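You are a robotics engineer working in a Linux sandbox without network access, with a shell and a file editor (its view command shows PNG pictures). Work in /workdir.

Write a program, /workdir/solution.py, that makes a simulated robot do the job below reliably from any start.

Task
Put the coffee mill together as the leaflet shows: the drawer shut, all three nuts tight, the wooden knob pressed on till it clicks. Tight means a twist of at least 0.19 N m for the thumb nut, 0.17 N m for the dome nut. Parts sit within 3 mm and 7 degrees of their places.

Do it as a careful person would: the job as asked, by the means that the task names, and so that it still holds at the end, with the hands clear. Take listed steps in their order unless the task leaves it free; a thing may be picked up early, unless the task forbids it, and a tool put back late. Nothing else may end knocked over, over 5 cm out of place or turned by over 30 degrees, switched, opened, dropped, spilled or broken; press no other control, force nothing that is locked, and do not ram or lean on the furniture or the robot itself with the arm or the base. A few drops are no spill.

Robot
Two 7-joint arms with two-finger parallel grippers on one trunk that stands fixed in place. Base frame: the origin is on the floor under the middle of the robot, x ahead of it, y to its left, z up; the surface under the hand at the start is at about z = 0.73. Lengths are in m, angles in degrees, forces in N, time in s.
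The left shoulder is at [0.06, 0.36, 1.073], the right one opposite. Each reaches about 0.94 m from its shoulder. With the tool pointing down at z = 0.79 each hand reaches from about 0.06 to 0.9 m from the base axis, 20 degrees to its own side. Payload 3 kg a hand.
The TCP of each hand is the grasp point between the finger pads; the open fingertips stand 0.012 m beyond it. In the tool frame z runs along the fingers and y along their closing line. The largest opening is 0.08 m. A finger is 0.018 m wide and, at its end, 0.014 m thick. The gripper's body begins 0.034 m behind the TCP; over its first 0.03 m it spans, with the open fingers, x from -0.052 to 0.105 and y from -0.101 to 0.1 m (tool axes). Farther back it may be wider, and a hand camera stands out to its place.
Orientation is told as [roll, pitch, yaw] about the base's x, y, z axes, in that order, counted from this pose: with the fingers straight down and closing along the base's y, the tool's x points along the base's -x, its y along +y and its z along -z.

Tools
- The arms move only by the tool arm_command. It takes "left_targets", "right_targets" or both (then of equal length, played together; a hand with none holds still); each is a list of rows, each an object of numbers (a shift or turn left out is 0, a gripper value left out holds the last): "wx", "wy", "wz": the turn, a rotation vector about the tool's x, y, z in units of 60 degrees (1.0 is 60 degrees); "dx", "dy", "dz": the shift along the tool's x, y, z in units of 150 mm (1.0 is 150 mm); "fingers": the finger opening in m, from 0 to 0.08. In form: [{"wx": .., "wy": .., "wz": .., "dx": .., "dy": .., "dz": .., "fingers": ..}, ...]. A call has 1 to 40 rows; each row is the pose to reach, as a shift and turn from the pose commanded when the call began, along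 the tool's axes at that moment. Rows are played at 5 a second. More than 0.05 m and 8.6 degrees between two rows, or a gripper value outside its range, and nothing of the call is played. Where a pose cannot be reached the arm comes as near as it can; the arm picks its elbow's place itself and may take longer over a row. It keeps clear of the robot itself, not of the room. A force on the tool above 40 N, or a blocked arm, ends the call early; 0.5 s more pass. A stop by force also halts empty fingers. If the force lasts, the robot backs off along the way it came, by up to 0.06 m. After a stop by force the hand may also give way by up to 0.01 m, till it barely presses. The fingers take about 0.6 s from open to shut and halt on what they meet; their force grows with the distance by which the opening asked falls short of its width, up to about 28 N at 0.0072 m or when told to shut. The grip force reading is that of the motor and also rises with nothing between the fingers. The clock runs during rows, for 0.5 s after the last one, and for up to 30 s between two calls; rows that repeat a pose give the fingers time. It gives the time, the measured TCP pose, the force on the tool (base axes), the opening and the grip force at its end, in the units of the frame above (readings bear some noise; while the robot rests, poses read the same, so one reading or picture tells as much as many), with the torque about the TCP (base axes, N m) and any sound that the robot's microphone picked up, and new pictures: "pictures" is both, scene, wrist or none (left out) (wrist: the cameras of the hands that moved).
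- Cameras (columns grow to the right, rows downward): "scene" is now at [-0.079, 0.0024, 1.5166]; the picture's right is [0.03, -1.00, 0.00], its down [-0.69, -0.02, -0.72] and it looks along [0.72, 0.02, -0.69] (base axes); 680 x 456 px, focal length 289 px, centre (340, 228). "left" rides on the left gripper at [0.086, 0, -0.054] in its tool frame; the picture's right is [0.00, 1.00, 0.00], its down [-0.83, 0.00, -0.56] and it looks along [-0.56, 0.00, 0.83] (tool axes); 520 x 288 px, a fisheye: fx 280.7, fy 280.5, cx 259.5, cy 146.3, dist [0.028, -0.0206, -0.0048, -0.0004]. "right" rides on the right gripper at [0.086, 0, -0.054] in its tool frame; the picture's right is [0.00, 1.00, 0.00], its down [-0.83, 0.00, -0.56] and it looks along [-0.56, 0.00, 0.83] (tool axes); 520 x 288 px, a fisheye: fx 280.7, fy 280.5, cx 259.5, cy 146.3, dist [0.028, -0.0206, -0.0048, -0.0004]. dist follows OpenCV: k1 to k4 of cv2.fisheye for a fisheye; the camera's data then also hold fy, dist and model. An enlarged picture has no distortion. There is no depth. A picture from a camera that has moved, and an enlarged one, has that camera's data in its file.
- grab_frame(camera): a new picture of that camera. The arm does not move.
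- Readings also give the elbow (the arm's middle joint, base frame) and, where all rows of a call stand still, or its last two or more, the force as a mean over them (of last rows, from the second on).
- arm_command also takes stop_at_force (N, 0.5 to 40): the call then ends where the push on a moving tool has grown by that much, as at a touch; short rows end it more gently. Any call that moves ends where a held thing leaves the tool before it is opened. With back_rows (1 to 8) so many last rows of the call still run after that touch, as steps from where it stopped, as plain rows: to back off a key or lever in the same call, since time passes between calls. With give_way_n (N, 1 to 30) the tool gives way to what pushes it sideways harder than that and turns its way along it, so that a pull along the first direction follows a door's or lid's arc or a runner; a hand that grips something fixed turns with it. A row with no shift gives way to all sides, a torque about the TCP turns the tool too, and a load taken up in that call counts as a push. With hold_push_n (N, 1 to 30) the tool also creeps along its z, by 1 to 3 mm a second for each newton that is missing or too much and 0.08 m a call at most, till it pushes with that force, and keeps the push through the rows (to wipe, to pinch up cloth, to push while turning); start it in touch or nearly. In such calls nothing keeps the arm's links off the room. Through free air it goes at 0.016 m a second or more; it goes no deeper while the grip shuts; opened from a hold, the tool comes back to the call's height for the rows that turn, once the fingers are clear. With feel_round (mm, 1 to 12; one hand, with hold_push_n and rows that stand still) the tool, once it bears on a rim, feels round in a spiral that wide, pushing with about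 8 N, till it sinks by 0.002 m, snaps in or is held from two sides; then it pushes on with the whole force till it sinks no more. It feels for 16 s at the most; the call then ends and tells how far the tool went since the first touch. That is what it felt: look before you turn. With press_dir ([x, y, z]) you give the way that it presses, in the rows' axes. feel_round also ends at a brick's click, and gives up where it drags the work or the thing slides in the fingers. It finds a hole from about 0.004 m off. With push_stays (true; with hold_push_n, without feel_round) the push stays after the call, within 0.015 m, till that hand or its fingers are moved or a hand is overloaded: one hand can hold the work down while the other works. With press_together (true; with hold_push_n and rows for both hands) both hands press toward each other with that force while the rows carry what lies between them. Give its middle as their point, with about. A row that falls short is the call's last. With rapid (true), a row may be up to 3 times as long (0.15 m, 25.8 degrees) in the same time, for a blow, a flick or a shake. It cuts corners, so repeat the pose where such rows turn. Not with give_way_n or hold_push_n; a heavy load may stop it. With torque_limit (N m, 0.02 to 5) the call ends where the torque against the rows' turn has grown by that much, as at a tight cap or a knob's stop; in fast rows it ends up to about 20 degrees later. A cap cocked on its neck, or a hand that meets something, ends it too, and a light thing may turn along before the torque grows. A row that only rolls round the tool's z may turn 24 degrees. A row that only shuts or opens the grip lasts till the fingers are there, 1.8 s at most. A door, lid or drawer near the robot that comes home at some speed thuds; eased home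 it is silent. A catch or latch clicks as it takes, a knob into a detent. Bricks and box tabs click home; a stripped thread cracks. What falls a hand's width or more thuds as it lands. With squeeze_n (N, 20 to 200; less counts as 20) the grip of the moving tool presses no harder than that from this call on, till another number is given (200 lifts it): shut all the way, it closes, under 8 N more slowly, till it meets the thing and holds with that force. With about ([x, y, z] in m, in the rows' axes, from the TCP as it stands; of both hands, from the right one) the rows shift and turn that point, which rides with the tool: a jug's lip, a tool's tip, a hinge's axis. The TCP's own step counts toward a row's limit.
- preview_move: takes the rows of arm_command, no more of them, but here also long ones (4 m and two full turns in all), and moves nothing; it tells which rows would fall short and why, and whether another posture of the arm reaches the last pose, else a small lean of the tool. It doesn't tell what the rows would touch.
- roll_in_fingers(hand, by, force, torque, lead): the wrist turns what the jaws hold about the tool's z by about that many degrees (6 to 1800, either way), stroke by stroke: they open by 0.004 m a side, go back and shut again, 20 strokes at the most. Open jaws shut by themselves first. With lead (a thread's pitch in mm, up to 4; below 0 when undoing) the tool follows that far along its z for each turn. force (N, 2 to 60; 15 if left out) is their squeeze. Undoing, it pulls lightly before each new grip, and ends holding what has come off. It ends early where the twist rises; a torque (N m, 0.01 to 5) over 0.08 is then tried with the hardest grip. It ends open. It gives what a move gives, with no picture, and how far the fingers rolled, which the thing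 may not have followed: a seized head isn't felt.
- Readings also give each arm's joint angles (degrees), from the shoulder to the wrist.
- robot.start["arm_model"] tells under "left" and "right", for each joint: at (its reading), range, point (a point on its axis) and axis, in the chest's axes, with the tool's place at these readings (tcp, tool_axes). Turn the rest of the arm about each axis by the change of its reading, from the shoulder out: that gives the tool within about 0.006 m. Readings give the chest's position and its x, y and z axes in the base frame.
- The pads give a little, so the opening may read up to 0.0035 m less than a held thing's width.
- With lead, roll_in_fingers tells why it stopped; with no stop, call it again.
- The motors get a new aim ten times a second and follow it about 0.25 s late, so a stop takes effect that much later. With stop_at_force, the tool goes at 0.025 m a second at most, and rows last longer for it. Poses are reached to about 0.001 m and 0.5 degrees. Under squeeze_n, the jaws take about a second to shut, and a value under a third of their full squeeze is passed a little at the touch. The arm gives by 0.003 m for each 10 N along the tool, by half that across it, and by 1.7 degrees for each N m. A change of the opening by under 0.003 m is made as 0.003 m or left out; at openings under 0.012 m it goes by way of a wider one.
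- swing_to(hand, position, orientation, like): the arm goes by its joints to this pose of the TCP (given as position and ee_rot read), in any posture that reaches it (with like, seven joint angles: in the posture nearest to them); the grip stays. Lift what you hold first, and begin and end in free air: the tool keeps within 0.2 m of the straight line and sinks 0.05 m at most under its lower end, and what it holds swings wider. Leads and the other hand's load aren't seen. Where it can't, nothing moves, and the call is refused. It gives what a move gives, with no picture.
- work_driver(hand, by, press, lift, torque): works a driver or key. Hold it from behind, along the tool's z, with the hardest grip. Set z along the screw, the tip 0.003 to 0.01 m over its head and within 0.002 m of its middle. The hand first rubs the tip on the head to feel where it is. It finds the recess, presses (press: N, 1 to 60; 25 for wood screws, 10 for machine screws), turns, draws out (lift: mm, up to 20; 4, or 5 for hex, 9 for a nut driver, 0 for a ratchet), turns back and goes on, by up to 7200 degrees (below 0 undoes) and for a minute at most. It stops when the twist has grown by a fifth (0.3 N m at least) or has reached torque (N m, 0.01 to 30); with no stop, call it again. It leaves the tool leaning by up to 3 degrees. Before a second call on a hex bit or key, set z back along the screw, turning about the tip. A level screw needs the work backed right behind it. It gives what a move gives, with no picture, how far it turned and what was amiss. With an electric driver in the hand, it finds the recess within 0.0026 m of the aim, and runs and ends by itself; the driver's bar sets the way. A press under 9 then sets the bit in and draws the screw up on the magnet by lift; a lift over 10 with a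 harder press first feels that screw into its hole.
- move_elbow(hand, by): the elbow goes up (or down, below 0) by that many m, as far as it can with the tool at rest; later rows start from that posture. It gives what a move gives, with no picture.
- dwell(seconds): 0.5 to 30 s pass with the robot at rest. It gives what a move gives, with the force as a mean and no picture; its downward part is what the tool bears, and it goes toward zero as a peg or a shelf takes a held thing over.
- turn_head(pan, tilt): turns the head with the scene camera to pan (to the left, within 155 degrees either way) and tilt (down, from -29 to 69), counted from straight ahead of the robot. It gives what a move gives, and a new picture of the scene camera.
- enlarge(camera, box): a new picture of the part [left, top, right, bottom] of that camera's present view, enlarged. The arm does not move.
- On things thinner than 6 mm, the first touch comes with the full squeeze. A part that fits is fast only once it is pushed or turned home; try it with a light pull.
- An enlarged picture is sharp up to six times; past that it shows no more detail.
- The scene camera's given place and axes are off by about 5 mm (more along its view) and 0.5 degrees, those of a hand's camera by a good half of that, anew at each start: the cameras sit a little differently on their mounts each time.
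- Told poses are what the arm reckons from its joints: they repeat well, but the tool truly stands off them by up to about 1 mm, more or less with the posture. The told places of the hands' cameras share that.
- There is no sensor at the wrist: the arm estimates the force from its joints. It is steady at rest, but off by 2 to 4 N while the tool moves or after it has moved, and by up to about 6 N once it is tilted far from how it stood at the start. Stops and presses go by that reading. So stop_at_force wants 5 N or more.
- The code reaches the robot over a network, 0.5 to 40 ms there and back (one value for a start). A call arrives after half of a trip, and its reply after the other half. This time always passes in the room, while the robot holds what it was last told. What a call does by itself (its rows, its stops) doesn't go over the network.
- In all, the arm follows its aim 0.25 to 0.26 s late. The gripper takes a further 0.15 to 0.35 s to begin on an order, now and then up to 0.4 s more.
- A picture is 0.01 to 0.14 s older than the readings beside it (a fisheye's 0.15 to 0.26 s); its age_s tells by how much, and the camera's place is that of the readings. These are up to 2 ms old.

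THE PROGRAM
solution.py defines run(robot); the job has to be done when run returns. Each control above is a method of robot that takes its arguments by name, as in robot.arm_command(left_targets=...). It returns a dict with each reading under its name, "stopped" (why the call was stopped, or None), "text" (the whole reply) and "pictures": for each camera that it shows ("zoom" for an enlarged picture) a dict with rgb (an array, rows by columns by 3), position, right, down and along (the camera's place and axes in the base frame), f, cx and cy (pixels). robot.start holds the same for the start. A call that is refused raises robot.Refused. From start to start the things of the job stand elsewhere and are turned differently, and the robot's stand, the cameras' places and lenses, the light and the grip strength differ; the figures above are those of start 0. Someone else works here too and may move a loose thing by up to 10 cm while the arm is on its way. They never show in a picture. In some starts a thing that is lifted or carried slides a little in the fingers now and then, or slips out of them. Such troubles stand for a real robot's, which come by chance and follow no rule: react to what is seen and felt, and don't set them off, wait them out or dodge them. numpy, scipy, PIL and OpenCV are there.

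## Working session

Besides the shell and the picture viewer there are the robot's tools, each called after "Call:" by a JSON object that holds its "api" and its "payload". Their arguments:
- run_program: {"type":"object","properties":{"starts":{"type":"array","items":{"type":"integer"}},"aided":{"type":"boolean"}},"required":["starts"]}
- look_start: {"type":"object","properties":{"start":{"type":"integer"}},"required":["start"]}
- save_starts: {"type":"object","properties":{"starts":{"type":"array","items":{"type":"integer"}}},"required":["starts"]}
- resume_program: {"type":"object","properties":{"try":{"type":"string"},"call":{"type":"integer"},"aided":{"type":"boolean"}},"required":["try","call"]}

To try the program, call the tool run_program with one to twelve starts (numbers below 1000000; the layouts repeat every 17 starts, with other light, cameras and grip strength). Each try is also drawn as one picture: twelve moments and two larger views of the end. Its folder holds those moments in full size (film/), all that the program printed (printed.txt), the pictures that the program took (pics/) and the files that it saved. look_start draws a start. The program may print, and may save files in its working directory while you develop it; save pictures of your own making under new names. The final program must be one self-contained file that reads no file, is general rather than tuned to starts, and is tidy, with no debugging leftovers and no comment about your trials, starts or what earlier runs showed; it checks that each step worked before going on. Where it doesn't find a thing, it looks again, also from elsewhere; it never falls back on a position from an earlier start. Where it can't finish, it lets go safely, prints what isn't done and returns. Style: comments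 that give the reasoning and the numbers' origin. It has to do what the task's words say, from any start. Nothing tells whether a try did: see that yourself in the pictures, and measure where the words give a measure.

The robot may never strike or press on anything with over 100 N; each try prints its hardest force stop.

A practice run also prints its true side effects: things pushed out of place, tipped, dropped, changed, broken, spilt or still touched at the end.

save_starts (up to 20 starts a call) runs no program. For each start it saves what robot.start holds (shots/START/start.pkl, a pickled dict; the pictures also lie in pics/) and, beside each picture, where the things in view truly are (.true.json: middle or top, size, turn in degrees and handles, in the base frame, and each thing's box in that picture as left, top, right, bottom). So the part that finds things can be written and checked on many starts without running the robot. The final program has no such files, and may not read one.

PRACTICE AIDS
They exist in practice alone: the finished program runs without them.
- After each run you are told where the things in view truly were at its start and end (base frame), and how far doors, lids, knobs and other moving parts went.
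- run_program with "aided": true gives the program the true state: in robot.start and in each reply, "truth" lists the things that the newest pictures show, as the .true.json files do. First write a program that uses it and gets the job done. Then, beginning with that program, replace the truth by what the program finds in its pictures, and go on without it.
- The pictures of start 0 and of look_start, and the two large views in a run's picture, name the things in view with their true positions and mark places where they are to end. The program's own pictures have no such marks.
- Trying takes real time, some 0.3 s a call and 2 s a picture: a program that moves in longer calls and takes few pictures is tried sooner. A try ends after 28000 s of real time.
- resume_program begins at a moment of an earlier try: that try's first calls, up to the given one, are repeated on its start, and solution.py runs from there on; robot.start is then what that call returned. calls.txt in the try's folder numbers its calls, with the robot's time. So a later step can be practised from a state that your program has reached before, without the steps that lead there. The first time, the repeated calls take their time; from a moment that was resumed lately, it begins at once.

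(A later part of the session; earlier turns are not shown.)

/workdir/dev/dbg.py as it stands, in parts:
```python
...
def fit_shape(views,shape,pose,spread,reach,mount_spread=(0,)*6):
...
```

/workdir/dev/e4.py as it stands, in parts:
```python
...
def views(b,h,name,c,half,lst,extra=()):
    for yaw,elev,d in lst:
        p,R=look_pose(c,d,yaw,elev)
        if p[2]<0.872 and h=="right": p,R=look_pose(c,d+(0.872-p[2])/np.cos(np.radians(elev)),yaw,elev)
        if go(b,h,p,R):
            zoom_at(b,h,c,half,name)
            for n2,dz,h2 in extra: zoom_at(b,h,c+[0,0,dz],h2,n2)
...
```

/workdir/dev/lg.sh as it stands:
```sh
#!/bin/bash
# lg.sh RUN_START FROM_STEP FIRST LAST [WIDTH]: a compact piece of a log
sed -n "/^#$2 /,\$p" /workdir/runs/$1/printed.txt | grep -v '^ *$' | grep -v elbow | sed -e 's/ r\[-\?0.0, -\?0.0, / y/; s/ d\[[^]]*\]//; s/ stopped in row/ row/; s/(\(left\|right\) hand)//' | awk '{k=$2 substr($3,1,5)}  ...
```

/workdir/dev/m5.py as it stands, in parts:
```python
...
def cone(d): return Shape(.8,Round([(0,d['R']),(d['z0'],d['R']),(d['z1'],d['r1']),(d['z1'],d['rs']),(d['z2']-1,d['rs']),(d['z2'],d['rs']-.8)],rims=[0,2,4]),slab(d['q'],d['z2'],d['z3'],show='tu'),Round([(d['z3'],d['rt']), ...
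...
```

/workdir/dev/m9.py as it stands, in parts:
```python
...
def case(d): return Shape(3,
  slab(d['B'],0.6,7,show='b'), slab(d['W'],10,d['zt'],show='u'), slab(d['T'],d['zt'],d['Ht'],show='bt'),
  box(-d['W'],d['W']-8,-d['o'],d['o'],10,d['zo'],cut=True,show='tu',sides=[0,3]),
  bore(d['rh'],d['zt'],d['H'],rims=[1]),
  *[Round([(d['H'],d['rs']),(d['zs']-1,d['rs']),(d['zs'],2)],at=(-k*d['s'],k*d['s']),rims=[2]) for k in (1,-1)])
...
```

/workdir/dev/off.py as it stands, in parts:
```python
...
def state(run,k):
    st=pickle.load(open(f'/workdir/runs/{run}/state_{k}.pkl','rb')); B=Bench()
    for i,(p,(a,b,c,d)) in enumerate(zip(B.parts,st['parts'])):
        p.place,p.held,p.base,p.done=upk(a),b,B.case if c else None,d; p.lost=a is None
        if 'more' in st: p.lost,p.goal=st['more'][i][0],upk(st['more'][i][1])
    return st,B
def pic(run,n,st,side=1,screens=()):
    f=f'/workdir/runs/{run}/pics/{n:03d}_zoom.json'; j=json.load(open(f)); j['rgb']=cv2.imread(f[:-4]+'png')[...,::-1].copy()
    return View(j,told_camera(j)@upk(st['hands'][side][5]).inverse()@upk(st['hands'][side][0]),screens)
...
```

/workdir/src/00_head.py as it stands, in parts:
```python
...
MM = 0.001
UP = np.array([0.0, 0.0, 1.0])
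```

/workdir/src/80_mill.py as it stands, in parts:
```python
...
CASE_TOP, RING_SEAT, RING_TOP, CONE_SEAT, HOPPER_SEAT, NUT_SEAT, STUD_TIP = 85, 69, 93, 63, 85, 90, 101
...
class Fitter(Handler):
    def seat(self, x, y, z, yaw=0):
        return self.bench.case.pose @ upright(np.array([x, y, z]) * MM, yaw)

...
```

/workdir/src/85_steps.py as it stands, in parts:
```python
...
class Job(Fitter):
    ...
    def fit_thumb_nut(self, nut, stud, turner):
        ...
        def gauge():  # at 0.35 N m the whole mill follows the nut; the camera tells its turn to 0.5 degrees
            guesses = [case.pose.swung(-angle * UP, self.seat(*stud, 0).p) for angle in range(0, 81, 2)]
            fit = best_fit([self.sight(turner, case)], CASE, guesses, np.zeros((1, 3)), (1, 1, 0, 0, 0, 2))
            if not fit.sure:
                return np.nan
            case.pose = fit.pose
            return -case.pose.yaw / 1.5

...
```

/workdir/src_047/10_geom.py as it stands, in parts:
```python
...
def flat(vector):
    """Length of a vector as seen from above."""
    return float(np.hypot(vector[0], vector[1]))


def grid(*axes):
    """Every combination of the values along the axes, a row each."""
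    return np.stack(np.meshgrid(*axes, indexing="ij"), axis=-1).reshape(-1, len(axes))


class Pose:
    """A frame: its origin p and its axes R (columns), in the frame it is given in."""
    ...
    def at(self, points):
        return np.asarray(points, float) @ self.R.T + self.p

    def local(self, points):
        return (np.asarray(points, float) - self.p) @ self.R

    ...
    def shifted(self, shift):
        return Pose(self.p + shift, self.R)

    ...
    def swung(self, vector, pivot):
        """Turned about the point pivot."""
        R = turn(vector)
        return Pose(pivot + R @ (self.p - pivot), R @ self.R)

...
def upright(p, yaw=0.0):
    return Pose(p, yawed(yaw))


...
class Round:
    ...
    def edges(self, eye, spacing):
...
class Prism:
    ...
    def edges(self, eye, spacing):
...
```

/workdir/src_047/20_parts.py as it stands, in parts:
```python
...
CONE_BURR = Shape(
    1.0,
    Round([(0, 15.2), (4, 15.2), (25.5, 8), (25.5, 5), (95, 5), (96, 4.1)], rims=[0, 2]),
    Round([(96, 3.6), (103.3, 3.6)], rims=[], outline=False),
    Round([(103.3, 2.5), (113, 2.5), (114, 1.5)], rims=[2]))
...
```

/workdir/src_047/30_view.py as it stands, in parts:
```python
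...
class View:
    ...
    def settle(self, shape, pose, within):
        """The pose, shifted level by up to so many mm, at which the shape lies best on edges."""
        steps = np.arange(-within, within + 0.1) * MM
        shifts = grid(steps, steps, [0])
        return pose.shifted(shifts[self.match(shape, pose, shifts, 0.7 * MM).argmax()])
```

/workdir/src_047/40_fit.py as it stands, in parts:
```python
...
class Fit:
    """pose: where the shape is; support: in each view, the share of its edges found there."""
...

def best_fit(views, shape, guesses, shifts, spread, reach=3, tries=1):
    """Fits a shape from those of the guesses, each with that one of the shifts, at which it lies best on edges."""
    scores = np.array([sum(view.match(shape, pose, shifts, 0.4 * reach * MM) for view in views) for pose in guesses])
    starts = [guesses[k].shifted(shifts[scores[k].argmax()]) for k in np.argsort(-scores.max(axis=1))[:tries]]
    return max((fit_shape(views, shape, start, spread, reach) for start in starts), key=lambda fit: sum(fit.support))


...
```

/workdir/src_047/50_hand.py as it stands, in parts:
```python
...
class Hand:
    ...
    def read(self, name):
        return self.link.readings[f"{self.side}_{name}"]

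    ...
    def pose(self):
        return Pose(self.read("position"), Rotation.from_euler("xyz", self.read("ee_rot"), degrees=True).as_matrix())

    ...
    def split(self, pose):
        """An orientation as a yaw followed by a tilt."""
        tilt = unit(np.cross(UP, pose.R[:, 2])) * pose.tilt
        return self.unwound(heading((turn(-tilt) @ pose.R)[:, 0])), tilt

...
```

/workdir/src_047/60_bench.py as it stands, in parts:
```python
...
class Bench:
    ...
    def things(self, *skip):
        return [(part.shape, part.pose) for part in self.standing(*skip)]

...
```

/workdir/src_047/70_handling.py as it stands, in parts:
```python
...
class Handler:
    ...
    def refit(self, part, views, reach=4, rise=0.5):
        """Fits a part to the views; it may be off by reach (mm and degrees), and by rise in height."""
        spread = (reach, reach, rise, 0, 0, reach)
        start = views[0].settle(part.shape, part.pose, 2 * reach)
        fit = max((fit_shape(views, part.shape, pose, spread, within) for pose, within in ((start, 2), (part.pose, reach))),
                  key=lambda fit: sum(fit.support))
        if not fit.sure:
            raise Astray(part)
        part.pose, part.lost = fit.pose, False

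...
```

```bash
cd /workdir; python3 dev/nuts.py 048_start{19,20,21,24,26,28,29,30} | cut -c1-250; dev/lg.sh 048_start21 13 1 400 150 | grep -v STOP | head -90
```

```text
start19 7 cz0.5 [cz-0.3 low0.5] 6.2 5.4 4.4 3.0 2.1 1.8 R*8 T2(-33)(-41) T12(-41)(-43) R T1(-43)(-45) T2(-45)(-46) R 1.0 case ['0.0'] ['-9.0']
start19 8 cz-0.6 [cz-0.6 low0.4] 6.1 5.0 4.3 3.0 2.4 1.9 R*7 T61(85)(68) 0.4 case ['-9.0'] ['-12.0']
start19 13 cz-0.5 [cz-0.5 low-0.4] 5.1 5.1 5.4 4.4 3.9 3.0 2.1 R*10 T54(-155)(175) -0.7 0.1 case ['-12.0'] ['-12.0']
start20 7 cz-0.8 [cz-0.8 low-0.2] 6.0 4.6 3.7 2.9 1.6 R*9 T59(-55)(-73) -0.1 case ['0.0'] ['-7.0']
start20 8 cz-0.9 [cz-0.5 low0.1] 5.7 5.0 3.9 2.8 2.1 R*9 T2(102)(88) T16(88)(83) 0.1 case ['-7.0'] ['-11.0']
start20 13 cz-1.2 [cz-0.8 low-0.1] 4.6 4.6 4.6 3.9 2.3 2.6 R*16 -0.7 -0.4 case ['-11.0'] ['-11.0']
start21 7 cz-0.7 RETRY -3.0 [cz-0.3 low1.0] [cz-0.5 low-0.1] 5.8 4.9 4.1 2.9 1.8 R*10 T15(-13)(-35) 0.4 case ['-1.0'] ['-13.0']
start21 8 cz-0.8 [cz-0.5 low0.5] 6.0 4.9 3.7 3.0 1.8 R*17 0.0 case ['-13.0'] ['-15.0']
start21 13 cz-0.9 [cz-0.7 low5.0] [cz-0.7 low4.7] [cz-0.7 low4.6] [cz-0.7 low4.7] [cz-0.7 low4.6] [cz-0.7 low4.5] [cz-0.7 low4.5] [cz-0.7 low4.5] [cz-0.7 low4.4] [cz-0.7 low4.5] [cz-0.7 low4.2] [cz-0.7 low4.0] [cz-0.7 low4.0] RETRY [cz-0.7 low-0.7] [
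start24 7 cz-0.6 [cz-0.8 low-0.1] 5.7 4.9 3.9 2.6 2.0 R*10 T11(-92)(-110) 0.2 case ['0.0'] ['-8.0']
start24 8 cz-1.0 [cz-0.8 low0.5] 5.7 5.0 4.2 3.3 2.4 1.9 R*8 T2(112)(94) 0.1 case ['-9.0'] ['-13.0']
start24 13 cz-1.3 [cz0.0 low-0.4] [cz-0.8 low-0.0] 4.7 4.7 4.8 3.9 3.1 2.2 R*15 -0.8 -0.5 case ['-13.0'] ['-13.0']
start26 7 cz-0.7 [cz-0.1 low0.5] 6.1 5.2 3.7 2.9 1.7 R*9 T2(-86)(-101) 0.4 case ['-1.0'] ['-6.0']
start26 8 cz0.2 [cz-0.3 low0.4] 6.6 5.8 4.6 3.9 2.7 1.8 R*14 0.5 case ['-6.0'] ['-8.0']
start26 13 cz-0.3 [cz-0.2 low-0.4] 4.8 4.8 4.9 4.0 3.6 2.8 2.1 R*11 T64(-169)(155) -0.4 0.3 case ['-8.0'] ['-8.0']
start28 7 cz-1.4 [cz-1.2 low0.7] 5.0 4.0 2.9 1.9 R*15ETRY -1.1 T16(-111)(-115) R*5ETRY -1.0 T62(-128)(-131) -0.6 case ['0.0'] ['-21.0']
start28 8 cz-1.1 [cz-1.3 low0.3] RETRY 5.2 5.0 3.9 2.8 1.9 R*11 T16(69)(50) -1.3 case ['-21.0'] ['-29.0']
start28 13 cz-1.3 [cz0.0 low-0.6] [cz-1.4 low-0.0] 4.0 4.0 4.1 3.0 2.7 2.5 R*16 T11(-162)(165) -1.7 -0.9 case ['-29.0'] ['-29.0']
start29 7 cz-0.3 [cz-0.1 low-0.0] 5.9 4.6 4.2 3.0 1.9 R*8 T61(-73)(-92) 0.6 case ['0.0'] ['-7.0']
start29 8 cz-0.5 [cz-0.2 low0.4] 6.2 5.3 4.4 3.4 2.4 2.1 R*10 T1(62)(52) 0.3 case ['-7.0'] ['-10.0']
start29 13 cz-0.7 RETRY [cz-0.6 low0.9] RETRY [cz-0.2 low0.3] [cz-0.3 low0.1] 5.0 5.0 5.1 4.3 3.3 2.7 2.2 R*12 T65(118)(70) T32(71)(63) 0.6 0.3 case ['-12.0'] ['-12.0']
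start30 7 cz0.2 [cz0.3 low0.1] 6.7 5.4 4.3 3.3 2.6 2.0 R*6 T61(-97)(-114) 1.1 case ['-1.0'] ['-6.0']
start30 8 cz0.3 [cz0.2 low-0.3] 7.1 6.2 4.8 4.0 3.0 2.0 R*4 T41(83)(66) T40(66)(63) R*4 T31(62)(58) 1.2 case ['-6.0'] ['-11.0']
start30 13 cz0.4 [cz0.8 low-0.2] 5.4 5.4 5.7 4.6 3.8 3.0 2.7 R*11 T22(170)(122) T18(123)(93) 1.4 1.1 case ['-11.0'] ['-11.0']
#13 tightening the dome nut
  fit[167] case (643.72,23.99,729.21 y-15.01]) sup[0.88, 0.73]
  fit[169] cone (642.77,24.66,793.63 y-4.57]) sup[0.61, 0.5]
  take dome nut right t1546 (820.75,-354.29,745.00 y30.43])
  fit[171] dome (818.95,-354.49,729.90 y-0.0]) sup[0.84, 0.81]
  fit[173] dome (820.24,-353.56,728.94 y-0.0]) sup[0.94]
  taken gap 0.024 39.9
  fit[174] case (643.64,23.82,729.34 y-15.0]) sup[0.96]
  load[175] dome nut seen d [1.83, -0.05, -0.54] [0.36, -1.8, 0.09] [0.81, 0.79, 0.93, 0.8, 0.6] across 0.92   gap 0.024
  lowered dome nut: 4.98 above, F [0.5, -2.4, -0.5]
  lowered dome nut: 4.68 above, F [0.4, -1.1, -0.7]
  lowered dome nut: 4.58 above, F [1.9, -1.9, 0.2]
  lowered dome nut: 4.68 above, F [0.4, -1.8, 0.5]
  lowered dome nut: 4.58 above, F [1.0, -2.4, 0.1]
  lowered dome nut: 4.48 above, F [1.5, -1.3, 0.1]
  lowered dome nut: 4.48 above, F [0.4, -0.5, -0.8]
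  lowered dome nut: 4.48 above, F [1.2, -1.8, 0.0]
  lowered dome nut: 4.38 above, F [-0.2, -0.8, 9.7]
  lowered dome nut: 4.48 above, F [1.1, -1.4, 8.4]
  lowered dome nut: 4.18 above, F [1.6, -1.9, 0.6]
  lowered dome nut: 3.98 above, F [-0.2, -1.0, 8.1]
  lowered dome nut: 3.98 above, F [0.6, -1.3, -0.5]
Trying again: the dome nut did not go in as it was held.
  RECOVER t1680 call 972
  load[177] dome nut seen d [2.68, -0.02, 0.52] [-0.0, -1.48, 0.01] [0.88, 0.89, 0.89, 0.76, 0.74] across 2.32 SLID  gap 0.0236
  lowered dome nut: -0.74 above, F [0.9, -0.8, -0.5]
  fit[178] case (643.70,23.84,729.15 y-15.02]) sup[0.86, 0.91]
  fit[180] cone (642.45,24.50,793.50 y-4.58]) sup[0.65, 0.52]
  take dome nut right t1708 (817.40,-355.10,745.00 y30.37])
  fit[182] dome (815.39,-356.45,730.06 y-0.05]) sup[0.81, 0.83]
  fit[184] dome (816.48,-355.87,728.79 y-0.05]) sup[0.92]
  taken gap 0.0236 40.2
  fit[185] case (643.56,23.69,729.51 y-14.99]) sup[0.95]
  load[186] dome nut seen d [2.17, -0.01, -0.8] [0.14, -1.83, 0.04] [0.85, 0.84, 0.95, 0.78, 0.69] across 0.93   gap 0.0236
  lowered dome nut: 4.97 above, F [0.4, -1.7, -0.7]
  lowered dome nut: 5.17 above, F [0.7, -0.3, 9.3]
  lowered dome nut: 4.77 above, F [1.9, -0.2, -0.1]
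  lowered dome nut: 4.86 above, F [-0.8, -2.3, -0.5]
  lowered dome nut: 4.86 above, F [-1.0, -1.0, 1.2]
  lowered dome nut: 4.66 above, F [1.2, -2.0, 1.0]
  lowered dome nut: 4.87 above, F [-0.3, -1.2, 8.9]
  lowered dome nut: 4.56 above, F [0.8, -2.0, 0.1]
  lowered dome nut: 4.87 above, F [0.6, -1.7, -1.5]
  lowered dome nut: 4.56 above, F [0.5, -2.2, -0.8]
  lowered dome nut: 4.56 above, F [-0.6, -1.1, 1.0]
  lowered dome nut: 4.47 above, F [0.1, -0.7, 7.1]
  lowered dome nut: 4.77 above, F [-0.5, -1.0, 0.1]
Trying again: the dome nut did not go in as it was held.
  RECOVER t1826 call 1096
  load[188] dome nut seen d [2.19, -0.05, -0.35] [0.06, -1.44, -0.01] [0.89, 0.9, 0.9, 0.77, 0.67] across 1.27 SLID  gap 0.0236
  lowered dome nut: -0.54 above, F [-1.9, -1.0, 2.7]
  fit[189] case (643.63,23.87,729.01 y-15.01]) sup[0.86, 0.7]
  fit[191] cone (642.70,24.47,793.20 y-4.57]) sup[0.65, 0.57]
  take dome nut right t1855 (815.77,-356.54,745.00 y30.26])
  fit[193] dome (814.46,-357.37,730.31 y-0.06]) sup[0.81, 0.79]
  fit[195] dome (816.08,-356.96,729.16 y-0.06]) sup[0.88]
  taken gap 0.0236 40.3
  fit[196] case (643.71,23.31,729.72 y-15.02]) sup[0.87]
  load[197] dome nut seen d [2.11, -0.03, -1.12] [0.05, -1.47, 0.02] [0.93, 0.82, 0.93, 0.69, 0.65] across 0.57   gap 0.0236
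  lowered dome nut: 5.42 above, F [0.9, -1.5, 1.2]
  lowered dome nut: 5.42 above, F [-0.7, -1.7, 1.4]
  lowered dome nut: 5.52 above, F [-0.2, -1.5, 0.4]
  lowered dome nut: 5.32 above, F [0.3, -1.6, 0.5]
  lowered dome nut: 5.32 above, F [-0.2, -2.0, -1.5]
  lowered dome nut: 5.22 above, F [-1.0, -2.5, 0.1]
  lowered dome nut: 5.12 above, F [0.9, -1.0, -1.0]
  lowered dome nut: 5.12 above, F [-0.8, -2.5, -0.5]
  lowered dome nut: 5.02 above, F [0.2, -2.5, 0.2]
  lowered dome nut: 4.92 above, F [-0.2, -0.7, -1.0]
  lowered dome nut: 4.92 above, F [0.3, -1.3, -1.3]
  lowered dome nut: 4.82 above, F [-0.7, -2.0, -0.4]
  lowered dome nut: 4.82 above, F [0.3, -1.3, 0.3]
Trying again: the dome nut did not go in as it was held.
  RECOVER t1992 call 1239
  load[199] dome nut seen d [1.94, -0.04, -0.26] [0.11, -1.56, 0.0] [0.89, 0.88, 0.89, 0.74, 0.75] across 1.20   gap 0.0236
  lowered dome nut: -0.28 above, F [0.2, -1.4, 1.1]
  fit[200] case (643.54,24.14,729.20 y-15.05]) sup[0.92, 0.66]
  fit[202] cone (643.21,21.63,793.28 y-4.61]) sup[0.86, 0.93]
  fit[203] cone (644.66,22.45,791.62 y-4.61]) sup[0.44, 0.96]
  take dome nut right t2020 (815.45,-357.92,745.00 y30.16])
  fit[204] dome (815.58,-357.77,730.24 y-0.26]) sup[0.76, 0.77]
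  fit[206] dome (816.70,-357.53,729.05 y-0.26]) sup[0.84]
  taken gap 0.0236 40.3
  fit[207] case (643.72,23.82,729.24 y-15.02]) sup[0.73]
  load[208] dome nut seen d [1.99, 0.03, -1.11] [0.37, -1.77, 0.06] [0.82, 0.91, 0.92, 0.81, 0.74] across 0.54   gap 0.0236
  lowered dome nut: -0.32 above, F [0.4, -2.0, 2.4]
  fit[209] case (643.83,24.40,729.09 y-15.15]) sup[0.87, 0.96]
  fit[211] crank (643.13,22.98,890.32 r[12.29, 0.11, -15.45]) sup[0.73, 0.76]
  fit[213] dome (643.23,20.68,901.27 y-0.96]) sup[0.87, 0.81]
  gauge 0.00 yaw -60 gap 30.7 Tz 0.0 nut -104 z 0.898 case -15.0 [-2.31, -2.26, -0.66] crank -14.0 tilt 11 1
```

```bash
cd /workdir; ls runs/048_start21/v16[89]* runs/048_start21/v20[23]*; cat dev/sheet.py; python3 dev/sheet.py 4 400 runs/048_start21/v168* runs/048_start21/v169* runs/048_start21/v202* runs/048_start21/v203*; grep -n "call" runs/048_start21/printed.txt | grep "state 1[23]"; ls runs/048_start21/pics | wc -l; sed -n 1,5p runs/048_start21/calls.txt | cut -c1-200; awk '$1>=858 && $1<=880' runs/048_start21/calls.txt | cut -c1-120 | head -30
```

```text
runs/048_start21/v168_case.jpg
runs/048_start21/v169_cone.jpg
runs/048_start21/v202_cone.jpg
runs/048_start21/v203_cone.jpg
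import sys, numpy as np
from PIL import Image, ImageDraw
def sheet(ims, cols, out, size=None, labels=None):
    ims=[Image.fromarray(i) if isinstance(i,np.ndarray) else (Image.open(i).convert('RGB') if isinstance(i,str) else i) for i in ims]
    if size: ims=[i.resize((int(i.width*size/max(i.size)),int(i.height*size/max(i.size))),Image.LANCZOS) for i in ims]
    w=max(i.width for i in ims); h=max(i.height for i in ims)
    rows=(len(ims)+cols-1)//cols
    W=Image.new('RGB',(w*cols,h*rows))
    for k,i in enumerate(ims):
        W.paste(i,((k%cols)*w,(k//cols)*h))
        if labels: ImageDraw.Draw(W).text(((k%cols)*w+2,(k//cols)*h+2),str(labels[k]),fill=(255,255,0))
    W.save(out)
if __name__=='__main__':
    cols=int(sys.argv[1]); size=int(sys.argv[2]); 
    sheet(sys.argv[3:],cols,'/workdir/pics/sheet.png',size or None,[a.split('/')[-1] for a in sys.argv[3:]])
385:== state 12 call 845 t 1536.1 cpu 129
628:== state 13 call 1408 t 2386.4 cpu 151
676
1 2.5 s arm_command
2 2.6 s enlarge
3 2.6 s enlarge
4 2.7 s enlarge
5 2.7 s enlarge
858 1559.6 s arm_command
859 1560.5 s arm_command
860 1561.5 s arm_command
861 1562.4 s arm_command
862 1564.5 s arm_command
863 1565.4 s arm_command
864 1566.4 s arm_command
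865 1574.1 s arm_command
866 1574.2 s enlarge
867 1574.3 s enlarge
868 1576.0 s arm_command
869 1576.9 s arm_command
870 1577.9 s arm_command
871 1578.8 s arm_command
872 1579.7 s arm_command
873 1580.7 s arm_command
874 1581.9 s arm_command
875 1583.2 s arm_command
876 1584.0 s arm_command
877 1584.7 s arm_command
878 1585.6 s arm_command
879 1586.6 s arm_command
880 1587.5 s arm_command
```

View /workdir/pics/sheet.png

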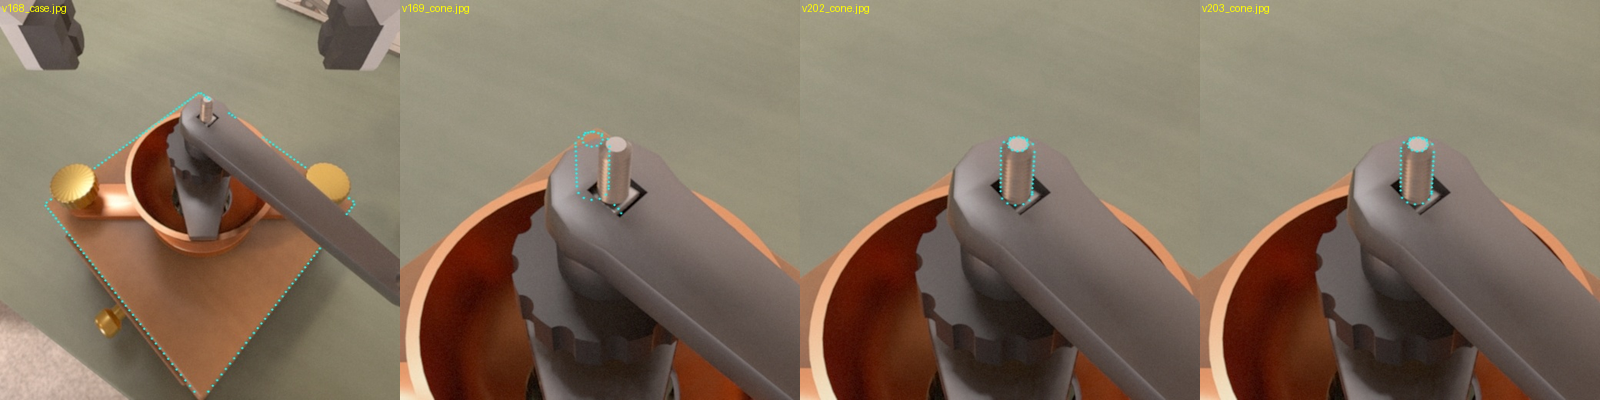

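```bash
cd /workdir; cat > dev/s9.py <<'EOF'
exec(open('/workdir/dev/off.py').read())
VERB[0]=0
def zooms(run):
    calls=[int(l.split()[0]) for l in open(f'/workdir/runs/{run}/calls.txt') if l.split()[-1]=='enlarge']
    files=sorted(int(os.path.basename(f).split('_')[0]) for f in glob.glob(f'/workdir/runs/{run}/pics/*_zoom.png'))
    assert len(calls)==len(files),(len(calls),len(files))
    return list(zip(calls,files))
if __name__=='__main__':
  H=Handler.__new__(Handler)
  for run in sys.argv[1:]:
    Z=zooms(run); row=[]
    for k in (8,9,10,11,12):
        try: st,B=state(run,k)
        except FileNotFoundError: continue
        ns=[n for c,n in Z if c>st['calls']][:4]
        if len(ns)<4: continue
        H.bench=B; cone=B.cone_burr
        wide=[pic(run,n,st,1,B.things(B.case)) for n in ns[::2]]; close=[pic(run,n,st,1,B.things(cone)) for n in ns[1::2]]
        try: H.refit(B.case,wide)
        except Astray: row.append('skip'); continue
        home=upright(B.case.pose.at([0,0,CONE_SEAT*MM]),cone.pose.yaw); sp=(2,2,0.5,0,0,2)
        start=close[0].settle(CONE_BURR,home,4)
        old=max((fit_shape(close,CONE_BURR,p,sp,2) for p in (start,home)),key=lambda f:sum(f.support))
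        t=time.process_time()
        steps=np.arange(-1,1.1,0.5)*MM
        new=best_fit(close,CONE_BURR,[home.shifted(s) for s in grid([-3,-1,1,3],[-4,-2,0,2],[0])*MM],grid(steps,steps,[0,MM]),(2,2,0.5,0,0,0),1.5,4)
        t=time.process_time()-t
        d=lambda f:np.round(B.case.pose.local(f.pose.p)[:2]*1000,1).tolist()
        row.append(f"{k+1}:{d(old)} {np.mean(old.support):.2f}>{np.mean(new.support):.2f}"+(f" !!{d(new)}" if flat(old.pose.p-new.pose.p)>0.3*MM else ''))
    print(run[4:],' '.join(row),f'{t:.1f}s',flush=True)
EOF
(OMP_NUM_THREADS=1 python3 dev/s9.py 048_start{19,20,21,24,26,28,29,30} > /tmp/a.txt 2>&1 &  OMP_NUM_THREADS=1 python3 dev/s9.py 047_start{17,22,23,27,31,33,8} >/tmp/b.txt 2>&1; wait); cat /tmp/a.txt /tmp/b.txt | cut -c1-250
```

```text
start19 9:[-0.5, -0.0] 0.93>0.93 10:[-0.1, 1.0] 0.91>0.91 11:[-0.0, 1.3] 0.91>0.91 12:[0.1, 0.9] 0.90>0.90 13:[-0.1, 0.8] 0.93>0.93 0.6s
start20 9:[0.2, -0.5] 0.93>0.93 10:[0.5, 0.3] 0.93>0.92 11:[0.5, 0.3] 0.92>0.92 12:[0.5, 1.1] 0.94>0.94 13:[-0.0, -1.2] 0.95>0.95 0.6s
start21 9:[-0.2, 0.1] 0.88>0.88 10:[0.4, -0.0] 0.89>0.91 11:[0.5, -0.0] 0.85>0.86 12:[0.4, -0.2] 0.77>0.80 !![-0.1, 0.4] 13:[1.3, -2.7] 0.67>0.90 !![1.0, -2.3] 0.6s
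start24 skip 10:[-0.1, -0.1] 0.92>0.95 11:[-0.1, -0.1] 0.95>0.95 12:[0.1, -0.8] 0.86>0.85 skip 0.5s
start26 9:[-0.2, -0.6] 0.92>0.92 10:[0.5, 0.5] 0.88>0.93 11:[0.2, -0.0] 0.80>0.80 12:[0.2, 0.6] 0.88>0.89 13:[0.2, 0.0] 0.96>0.97 0.5s
start28 9:[-0.4, -0.1] 0.87>0.88 10:[-0.3, 1.1] 0.76>0.81 11:[-0.3, 1.2] 0.83>0.83 12:[0.4, 0.0] 0.74>0.66 !![-0.4, 0.7] skip 0.4s
start29 skip 10:[0.5, -0.3] 0.96>0.96 11:[0.8, -0.3] 0.89>0.92 skip 13:[2.0, -1.3] 0.77>0.91 !![1.6, -0.8] 0.5s
start30 9:[-0.3, -0.3] 0.85>0.85 10:[0.6, 0.2] 0.84>0.84 11:[0.6, 0.2] 0.83>0.81 12:[1.3, 0.4] 0.76>0.83 !![1.3, 1.1] 13:[0.7, -0.7] 0.87>0.90 0.5s
start17 9:[-0.6, -0.4] 0.92>0.92 10:[-0.6, -0.4] 0.86>0.88 11:[-0.4, -0.5] 0.80>0.82 12:[-0.3, -0.3] 0.84>0.91 13:[-0.6, -0.8] 0.86>0.84 0.6s
start22 9:[-0.1, -0.7] 0.89>0.88 10:[-0.3, -0.6] 0.87>0.87 11:[0.2, -0.9] 0.88>0.89 12:[0.9, -0.1] 0.81>0.81 13:[0.2, -1.0] 0.94>0.94 0.6s
start23 9:[-0.4, -0.4] 0.89>0.88 10:[-0.1, -0.2] 0.89>0.89 11:[-0.0, -0.3] 0.86>0.87 skip 13:[-0.2, -1.2] 0.98>0.97 0.5s
start27 9:[-0.0, -0.1] 0.86>0.86 10:[1.8, 0.1] 0.77>0.78 11:[1.5, 0.3] 0.84>0.86 12:[2.3, -0.1] 0.60>0.80 !![1.3, 0.8] 13:[2.1, -1.3] 0.68>0.92 !![1.8, -0.8] 0.5s
start31 9:[0.0, 0.7] 0.92>0.93 10:[0.1, 0.7] 0.89>0.90 11:[0.1, 0.7] 0.87>0.87 12:[0.0, 0.8] 0.89>0.89 skip 0.5s
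start33 9:[0.3, -0.3] 0.93>0.94 10:[0.0, -0.6] 0.85>0.87 11:[-0.1, -0.6] 0.84>0.85 12:[0.8, -1.3] 0.82>0.81 skip 0.5s
start8 9:[0.7, 0.3] 0.86>0.88 10:[0.6, -0.1] 0.89>0.89 11:[0.6, 0.2] 0.82>0.82 12:[0.1, -0.0] 0.90>0.93 skip 0.5s
```

```bash
cd /workdir; dev/lg.sh 048_start28 4 1 42 150; echo ......; dev/lg.sh 048_start28 7 1 200 150 | grep -v '^  roll' | sed -n '14,70p'
```

```text
#4 fitting the ring burr
  fit[51] case (653.76,30.93,728.63 y0.61]) sup[0.75, 0.88]
  take ring burr right t310 (585.34,-199.90,759.50 y46.95])
  fit[53] ring (585.12,-200.17,728.88 y-0.0]) sup[0.97, 0.38]
Trying again: the ring burr was not where it should be.
  RECOVER t318 call 189
   T ring burr [0.586, -0.2, 0.742] yaw -8.0 tilt 0 [0.73, 0.754]
  survey t332 []
  fit[58] case (653.80,30.86,728.68 y0.62]) sup[0.75, 0.82]
  take ring burr right t348 (585.59,-200.52,759.50 y46.88])
  fit[60] ring (584.91,-199.83,730.00 y0.0]) sup[0.98, 0.37]
  fit[61] ring (581.47,-188.00,748.45 r[-0.13, 72.1, -89.83]) sup[0.31, 0.39]
  fit[63] ring (589.37,-196.89,754.00 r[180.0, 0.0, 0.0]) sup[0.26, 0.34]
Trying again: the ring burr was not where it should be.
  RECOVER t356 call 214
   T ring burr [0.586, -0.2, 0.742] yaw -8.0 tilt 0 [0.73, 0.754]
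  survey t371 []
  fit[67] case (653.96,30.65,728.63 y0.61]) sup[0.74, 0.83]
  take ring burr right t386 (585.54,-200.42,759.50 y46.89])
  fit[69] ring (585.11,-199.86,730.00 y0.0]) sup[0.84, 0.31]
  fit[70] ring (581.14,-188.99,748.45 r[-0.44, 69.93, -89.39]) sup[0.36, 0.4]
  fit[71] ring (580.83,-188.51,748.23 r[0.84, 70.36, -86.0]) sup[0.3, 0.35]
  fit[72] ring (588.77,-204.89,754.00 r[180.0, 0.0, 0.0]) sup[0.35, 0.4]
Trying again: the ring burr was not where it should be.
  RECOVER t393 call 239
   T ring burr [0.586, -0.2, 0.742] yaw -8.0 tilt 0 [0.73, 0.754]
  survey t408 []
  fit[76] case (653.90,30.64,728.70 y0.64]) sup[0.72, 0.81]
  take ring burr right t424 (585.58,-200.56,759.50 y46.88])
  fit[78] ring (585.17,-200.55,730.00 y-0.0]) sup[0.86, 0.54]
  fit[79] ring (580.23,-189.44,749.14 r[0.68, 70.67, -85.76]) sup[0.38, 0.42]
  fit[80] ring (582.80,-189.49,748.39 r[0.59, 69.19, -95.78]) sup[0.33, 0.37]
  fit[81] ring (588.50,-205.24,754.00 r[180.0, 0.0, -0.0]) sup[0.34, 0.4]
  fit[82] ring (585.79,-200.33,729.15 y0.0]) sup[0.86]
  taken gap 0.0534 37.1
  fit[83] case (654.05,30.68,728.71 y0.62]) sup[0.73]
  load[84] ring burr seen d [1.28, -0.18, -1.17] [-0.09, -0.55, -0.01] [0.87, 0.34, 0.82, 0.31, 0.53] across 0.78   gap 0.0534
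  lowered ring burr: 1.20 above, F [-1.5, -0.1, 3.8]
  fit[85] ring (655.10,31.16,797.78 y-16.8]) sup[0.93]
   T ring burr [0.655, 0.031, 0.811] yaw -25.0 tilt 0 [0.799, 0.823]
   T mill case [0.654, 0.031, 0.78] yaw 0.0 tilt 0 [0.73, 0.831]
== state 4 call 283 t 457.7 cpu 97
......
  gauge -0.30 yaw 0 gap 30.8 Tz 0.05 nut -167 z 0.823 case 0.0 sup 0.79
  gauge -0.32 yaw 0 gap 30.8 Tz 0.1 nut 113 z 0.823 case 1.0 sup 0.80
  gauge -0.30 yaw 1 gap 30.8 Tz 0.0 nut 33 z 0.822 case 0.0 sup 0.76
  gauge -0.36 yaw 1 gap 30.8 Tz 0.17 nut -47 z 0.822 case 1.0 sup 0.79
  gauge -0.33 yaw 0 gap 30.8 Tz 0.03 nut -127 z 0.822 case 0.0 sup 0.82
  gauge -0.31 yaw 0 gap 30.8 Tz 0.08 nut 153 z 0.822 case 0.0 sup 0.76
  gauge -0.36 yaw 1 gap 30.8 Tz 0.05 nut 73 z 0.821 case 1.0 sup 0.62
  gauge -0.25 yaw 0 gap 30.8 Tz 0.01 nut -8 z 0.821 case 0.0 sup 0.79
  gauge -0.20 yaw 0 gap 30.8 Tz 0.15 nut -88 z 0.821 case 0.0 sup 0.79
  gauge -0.09 yaw 0 gap 30.8 Tz 0.02 nut -168 z 0.821 case 0.0 sup 0.79
  gauge -0.19 yaw 0 gap 30.8 Tz 0.06 nut 112 z 0.821 case 0.0 sup 0.73
  gauge -0.23 yaw 0 gap 30.8 Tz 0.01 nut 33 z 0.82 case 0.0 sup 0.79
  gauge -0.17 yaw 0 gap 30.8 Tz 0.02 nut -48 z 0.82 case 0.0 sup 0.79
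  gauge -0.18 yaw 0 gap 23.6 Tz 0.01 nut -48 z 0.82 case 0.0 sup 0.79
  gauge -0.03 yaw -4 gap 23.6 Tz 0.09 nut -52 z 0.82 case 0.0 sup 0.79
  gauge -0.11 yaw -9 gap 23.6 Tz 0.1 nut -57 z 0.82 case 0.0 sup 0.68
  gauge -0.23 yaw -19 gap 23.6 Tz 0.17 nut -67 z 0.82 case 0.0 sup 0.70
  gauge -0.26 yaw -31 gap 23.6 Tz 0.01 nut -79 z 0.82 case 0.0 sup 0.70
  gauge -0.20 yaw -49 gap 23.6 Tz 0.02 nut -94 z 0.82 case 0.0 sup 0.79
  gauge -0.22 yaw 0 gap 31.5 Tz 0.12 nut -94 z 0.82 case 0.0 sup 0.80
  gauge -0.11 yaw 1 gap 30.8 Tz 0.04 nut -94 z 0.82 case 0.0 sup 0.81
  gauge -0.14 yaw 0 gap 23.6 Tz -0.01 nut -94 z 0.82 case 0.0 sup 0.80
  gauge -0.08 yaw -3 gap 23.6 Tz 0.36 nut -98 z 0.82 case 0.0 sup 0.77
  gauge 0.27 yaw -9 gap 23.4 Tz 0.39 nut -102 z 0.82 case 0.0 sup 0.72
  gauge nan yaw -19 gap 23.4 Tz 0.13 nut -110 z 0.82 case -8.0 sup 0.45
  gauge nan yaw 0 gap 31.4 Tz -0.04 nut -110 z 0.82 case -8.0 sup 0.36
Trying again: the case was not where it should be.
  RECOVER t888 call 509
   T mill case [0.647, 0.023, 0.78] yaw -8.0 tilt 0 [0.73, 0.831]
  survey t917 []
  fit[120] case (646.61,21.77,728.73 y-8.18]) sup[0.8, 1.0]
  fit[122] thumb (604.14,78.26,818.90 y0.0]) sup[0.79]
  gauge 5.50 yaw -8 gap 30.8 Tz 0.11 nut -110 z 0.82 case -8.0 sup 0.83
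  gauge 5.43 yaw -8 gap 30.8 Tz 0.13 nut -111 z 0.82 case -8.0 sup 0.84
  gauge 5.48 yaw -8 gap 23.8 Tz 0.25 nut -111 z 0.82 case -8.0 sup 0.83
  gauge 5.60 yaw -12 gap 23.8 Tz 0.17 nut -111 z 0.82 case -8.0 sup 0.80
  gauge 5.64 yaw -18 gap 23.8 Tz 0.32 nut -111 z 0.82 case -8.0 sup 0.78
  gauge 5.41 yaw -27 gap 23.8 Tz 0.17 nut -112 z 0.82 case -8.0 sup 0.81
  gauge 5.39 yaw -40 gap 23.8 Tz 0.3 nut -114 z 0.82 case -8.0 sup 0.71
  gauge 5.48 yaw -58 gap 23.8 Tz 0.17 nut -114 z 0.82 case -8.0 sup 0.82
  gauge 5.54 yaw -8 gap 30.8 Tz 0.05 nut -115 z 0.82 case -8.0 sup 0.81
  gauge 5.62 yaw -8 gap 30.8 Tz 0.11 nut -115 z 0.82 case -8.0 sup 0.83
  gauge 5.50 yaw -8 gap 31.0 Tz -0.02 nut -115 z 0.82 case -8.0 sup 0.82
  gauge 5.48 yaw -8 gap 30.8 Tz 0.07 nut -116 z 0.82 case -8.0 sup 0.85
  gauge 5.51 yaw -8 gap 30.8 Tz 0.04 nut -116 z 0.82 case -8.0 sup 0.79
  gauge 5.65 yaw -8 gap 23.6 Tz 0.02 nut -116 z 0.82 case -8.0 sup 0.80
  gauge 5.75 yaw -12 gap 23.4 Tz 0.27 nut -116 z 0.82 case -8.0 sup 0.79
  gauge 5.75 yaw -18 gap 23.6 Tz 0.21 nut -117 z 0.82 case -8.0 sup 0.78
  gauge 5.68 yaw -27 gap 23.4 Tz 0.32 nut -117 z 0.82 case -9.0 sup 0.80
  gauge 5.70 yaw -40 gap 23.6 Tz 0.31 nut -118 z 0.82 case -9.0 sup 0.72
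  gauge nan yaw -58 gap 23.4 Tz 0.05 nut -128 z 0.82 case -19.0 sup 0.31
  gauge nan yaw -8 gap 31.4 Tz -0.05 nut -128 z 0.82 case -19.0 sup 0.43
Trying again: the case was not where it should be.
  RECOVER t1056 call 600
   T mill case [0.637, 0.014, 0.78] yaw -19.0 tilt 0 [0.73, 0.831]
  survey t1084 []
  fit[128] case (636.05,12.33,728.60 y-18.93]) sup[0.74, 0.99]
```

```bash
cd /workdir; python3 dev/sheet.py 4 400 runs/048_start28/v053* runs/048_start28/v060* runs/048_start28/v078* runs/048_start28/v082*; dev/lg.sh 048_start29 13 1 34 150
```

```text
#13 tightening the dome nut
  fit[166] case (651.50,49.66,729.36 y-10.55]) sup[0.8, 0.98]
  fit[168] cone (652.56,47.86,792.53 y76.25]) sup[0.95, 0.51]
  take dome nut right t1364 (805.83,-258.56,745.00 y52.75])
  fit[170] dome (806.16,-258.55,730.56 y0.0]) sup[0.71, 0.83]
  taken gap 0.0238 34.5
  fit[173] case (652.22,50.37,729.50 y-10.86]) sup[0.18]
  fit[174] case (643.05,58.01,729.34 y-9.79]) sup[0.26, 0.22]
  fit[175] case (652.16,50.03,729.36 y-11.04]) sup[0.2, 0.26]
Trying again: the case was not where it should be.
  RECOVER t1401 call 782
   T mill case [0.626, 0.102, 0.78] yaw -12.0 tilt 0 [0.73, 0.831]
  load[177] dome nut seen d [2.5, -0.19, -1.82] [0.5, -1.95, 0.11] [0.89, 0.8, 0.91, 0.77, 0.78] across 0.92   gap 0.0238
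  lowered dome nut: 0.86 above, F [-0.8, 0.8, 3.3]
  survey t1442 []
  fit[182] case (626.11,101.39,729.77 y-11.63]) sup[0.79, 0.94]
  fit[184] cone (627.12,102.67,793.47 y75.17]) sup[0.87, 0.93]
  take dome nut right t1461 (806.54,-258.25,745.00 y52.76])
  fit[186] dome (806.88,-258.34,730.53 y0.2]) sup[0.72, 0.83]
  fit[188] dome (807.39,-257.68,729.66 y0.2]) sup[0.94]
  taken gap 0.0238 34.9
  fit[189] case (625.96,101.21,729.72 y-11.61]) sup[0.18]
  fit[190] case (620.94,92.94,729.75 y-12.6]) sup[0.13, 0.14]
  fit[191] case (626.60,102.24,729.78 y-12.36]) sup[0.09, 0.2]
Trying again: the case was not where it should be.
  RECOVER t1494 call 838
   T mill case [0.617, 0.124, 0.78] yaw -12.0 tilt 0 [0.73, 0.831]
  load[193] dome nut seen d [2.17, -0.23, -1.34] [0.29, -1.67, 0.07] [0.95, 0.94, 0.95, 0.75, 0.64] across 0.64   gap 0.0238
  lowered dome nut: 0.33 above, F [0.7, 1.0, 1.9]
  survey t1536 []
  fit[198] case (617.30,124.06,729.58 y-11.75]) sup[0.8, 1.0]
  fit[200] cone (617.98,125.47,793.22 y75.05]) sup[0.8, 0.66]
  fit[201] cone (618.09,125.14,792.82 y75.05]) sup[0.81, 0.6]
  take dome nut right t1555 (807.16,-258.02,745.00 y52.77])
```

View /workdir/pics/sheet.png

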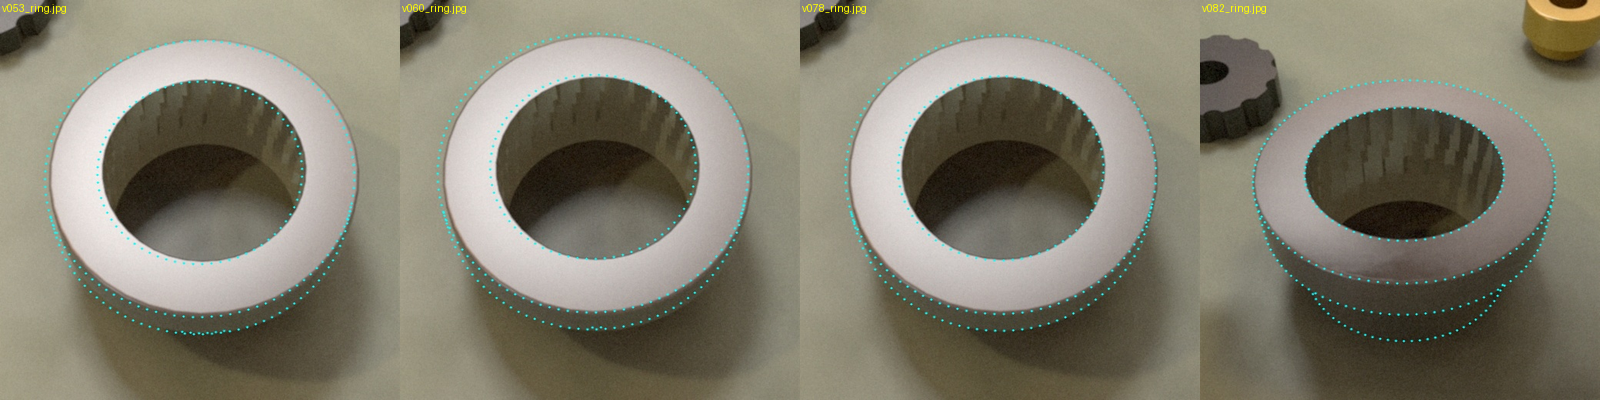

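```bash
cd /workdir; grep -c "could not be measured" runs/04[78]_start*/printed.txt | grep -v ':0'; python3 - <<'EOF'
def sub(f,a,b):
    s=open(f).read(); assert s.count(a)==1,(f,a,s.count(a)); open(f,'w').write(s.replace(a,b))
F='src/40_fit.py'; H='src/70_handling.py'; M='src/80_mill.py'; S='src/85_steps.py'
sub(F,'''def best_fit(views''','''def best_of(fits, views, shape):
    """The fit that finds the most edges.

    The arm's reckoning is up to 1 mm off, differently in each posture, and a fit then clings to one
    of its views. If the others fit much better by themselves, the mean of the views is taken.
    """
    fit = max(fits, key=lambda fit: sum(fit.support))
    if max(fit.support) > 0.7 and min(fit.support) < 0.65:
        alone = [fit_shape([view], shape, fit.pose, (0.5, 0.5, 0, 0, 0, 0), 1) for view in views]
        support = [each.support[0] for each in alone]
        if min(support) > min(fit.support) + 0.15:
            return Fit(Pose(np.mean([each.pose.p for each in alone], axis=0), fit.pose.R), support, fit.mount)
    return fit


def best_fit(views''')
sub(F,'''    return max((fit_shape(views, shape, start, spread, reach) for start in starts), key=lambda fit: sum(fit.support))
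''','''    return best_of([fit_shape(views, shape, start, spread, reach) for start in starts], views, shape)
''')
sub(H,'''        fit = max((fit_shape(views, part.shape, pose, spread, within) for pose, within in ((start, 2), (part.pose, reach))),
                  key=lambda fit: sum(fit.support))
''','''        fits = [fit_shape(views, part.shape, pose, spread, within) for pose, within in ((start, 2), (part.pose, reach))]
        fit = best_of(fits, views, part.shape)
''')
sub(S,'''CASE, guesses, np.zeros((1, 3)), (1, 1, 0, 0, 0, 2))''','''CASE, guesses, grid(steps, steps, [0]), (1, 1, 0, 0, 0, 2), tries=2)''')
sub(S,'''            guesses = [case.pose.swung(-angle * UP, self.seat(*stud, 0).p) for angle in range(0, 81, 2)]
''','''            guesses = [case.pose.swung(-angle * UP, self.seat(*stud, 0).p) for angle in range(0, 81, 2)]
            steps = np.arange(-3, 3.1, 1.5) * MM
''')
EOF
cat > dev/s10.py <<'EOF'
exec(open('/workdir/dev/s9.py').read().split("if __name__")[0])
H=Handler.__new__(Handler)
for run in sys.argv[1:]:
    Z=zooms(run); row=[]
    for k in (10,11,12):
        try: st,B=state(run,k)
        except FileNotFoundError: continue
        ns=[n for c,n in Z if c>st['calls']][:4]
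        if len(ns)<4: continue
        H.bench=B; cone=B.cone_burr
        wide=[pic(run,n,st,1,B.things(B.case)) for n in ns[::2]]; close=[pic(run,n,st,1,B.things(cone)) for n in ns[1::2]]
        try: H.refit(B.case,wide)
        except Astray: row.append('skip'); continue
        home=upright(B.case.pose.at([0,0,CONE_SEAT*MM]),cone.pose.yaw); sp=(2,2,0.5,0,0,2)
        start=close[0].settle(CONE_BURR,home,4)
        old=max((fit_shape(close,CONE_BURR,p,sp,2) for p in (start,home)),key=lambda f:sum(f.support))
        steps=np.arange(-1,1.1,0.5)*MM
        G=[home.shifted(s) for s in grid([-3,-1,1,3],[-4,-2,0,2],[0])*MM]
        a=best_fit(close,CONE_BURR,G,grid(steps,steps,[0,MM]),(2,2,0.5,0,0,0),1.5,4)
        b=best_fit(close,CONE_BURR,G,grid(steps,steps,steps),(2,2,0.5,0,0,0),2,6)
        d=lambda f:f"{np.round((f.pose.p-home.p)*1000,1).tolist()}{np.round(f.support,2).tolist()}".replace(' ','')
        if k>10 and (max(flat(old.pose.p-f.pose.p) for f in (a,b))>0.25*MM): row.append(f"\n  {k+1}: {d(old)} a{d(a)} b{d(b)}")
        elif k==10: row.append('11:'+d(b))
    print(run[4:],' '.join(row),flush=True)
EOF
(OMP_NUM_THREADS=1 python3 dev/s10.py 048_start{19,20,21,24,26,28,29,30} > /tmp/a.txt 2>&1 &  OMP_NUM_THREADS=1 python3 dev/s10.py 047_start{17,22,23,27,31,33,8} >/tmp/b.txt 2>&1; wait); cat /tmp/a.txt /tmp/b.txt | cut -c1-250
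```

```text
runs/047_start17/printed.txt:1
runs/047_start8/printed.txt:1
runs/048_start21/printed.txt:1
start19 11:[0.2,1.3,1.3][0.91,0.93]
start20 11:[0.5,0.2,0.7][0.92,0.92]
start21 11:[0.5,-0.1,0.6][0.77,0.95] 
  12: [0.3,-0.3,0.8][0.96,0.58] a[0.1,0.4,0.0][0.66,0.95] b[0.4,-0.3,0.0][0.95,0.93] 
  13: [0.6,-3.0,0.6][0.87,0.48] a[0.4,-2.5,0.9][0.85,0.95] b[0.4,-2.5,0.9][0.85,0.95]
start24 11:[-0.1,-0.0,0.5][0.94,0.96] skip
start26 11:[0.2,-0.0,0.9][0.7,0.91]
start28 11:[0.3,1.2,1.1][0.86,0.8] 
  12: [0.3,-0.2,-0.0][0.8,0.69] a[0.4,0.7,1.1][0.85,0.88] b[0.3,-0.2,0.0][0.81,0.69] skip
start29 11:[0.6,-0.3,0.9][0.94,0.94] skip
start30 11:[0.6,0.1,0.4][0.73,0.96] 
  12: [1.4,0.2,0.9][0.56,0.97] a[1.5,0.8,0.2][0.68,0.98] b[1.6,0.2,0.9][0.93,0.97]
start17 11:[-0.4,-0.4,1.1][0.91,0.76]
start22 11:[0.1,-0.9,0.3][0.95,0.81] 
  12: [0.7,-0.2,-0.2][0.94,0.67] a[0.5,0.7,0.4][0.97,0.94] b[0.7,-0.3,-0.4][0.94,0.73]
start23 11:[-0.0,-0.3,0.2][0.94,0.79] skip
start27 11:[1.5,0.1,1.1][0.85,0.85] 
  12: [2.2,-0.4,-0.0][0.79,0.4] a[1.4,0.6,1.1][0.74,0.85] b[1.4,0.6,1.1][0.74,0.85] 
  13: [1.9,-1.6,-1.6][0.74,0.62] a[1.7,-1.0,1.1][0.86,0.98] b[1.7,-1.0,1.1][0.88,0.98]
start31 11:[0.4,0.5,0.5][0.89,0.86] skip
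start33 11:[-0.2,-0.5,0.7][0.96,0.78] skip
start8 11:[0.6,0.2,0.3][0.77,0.87] skip
```

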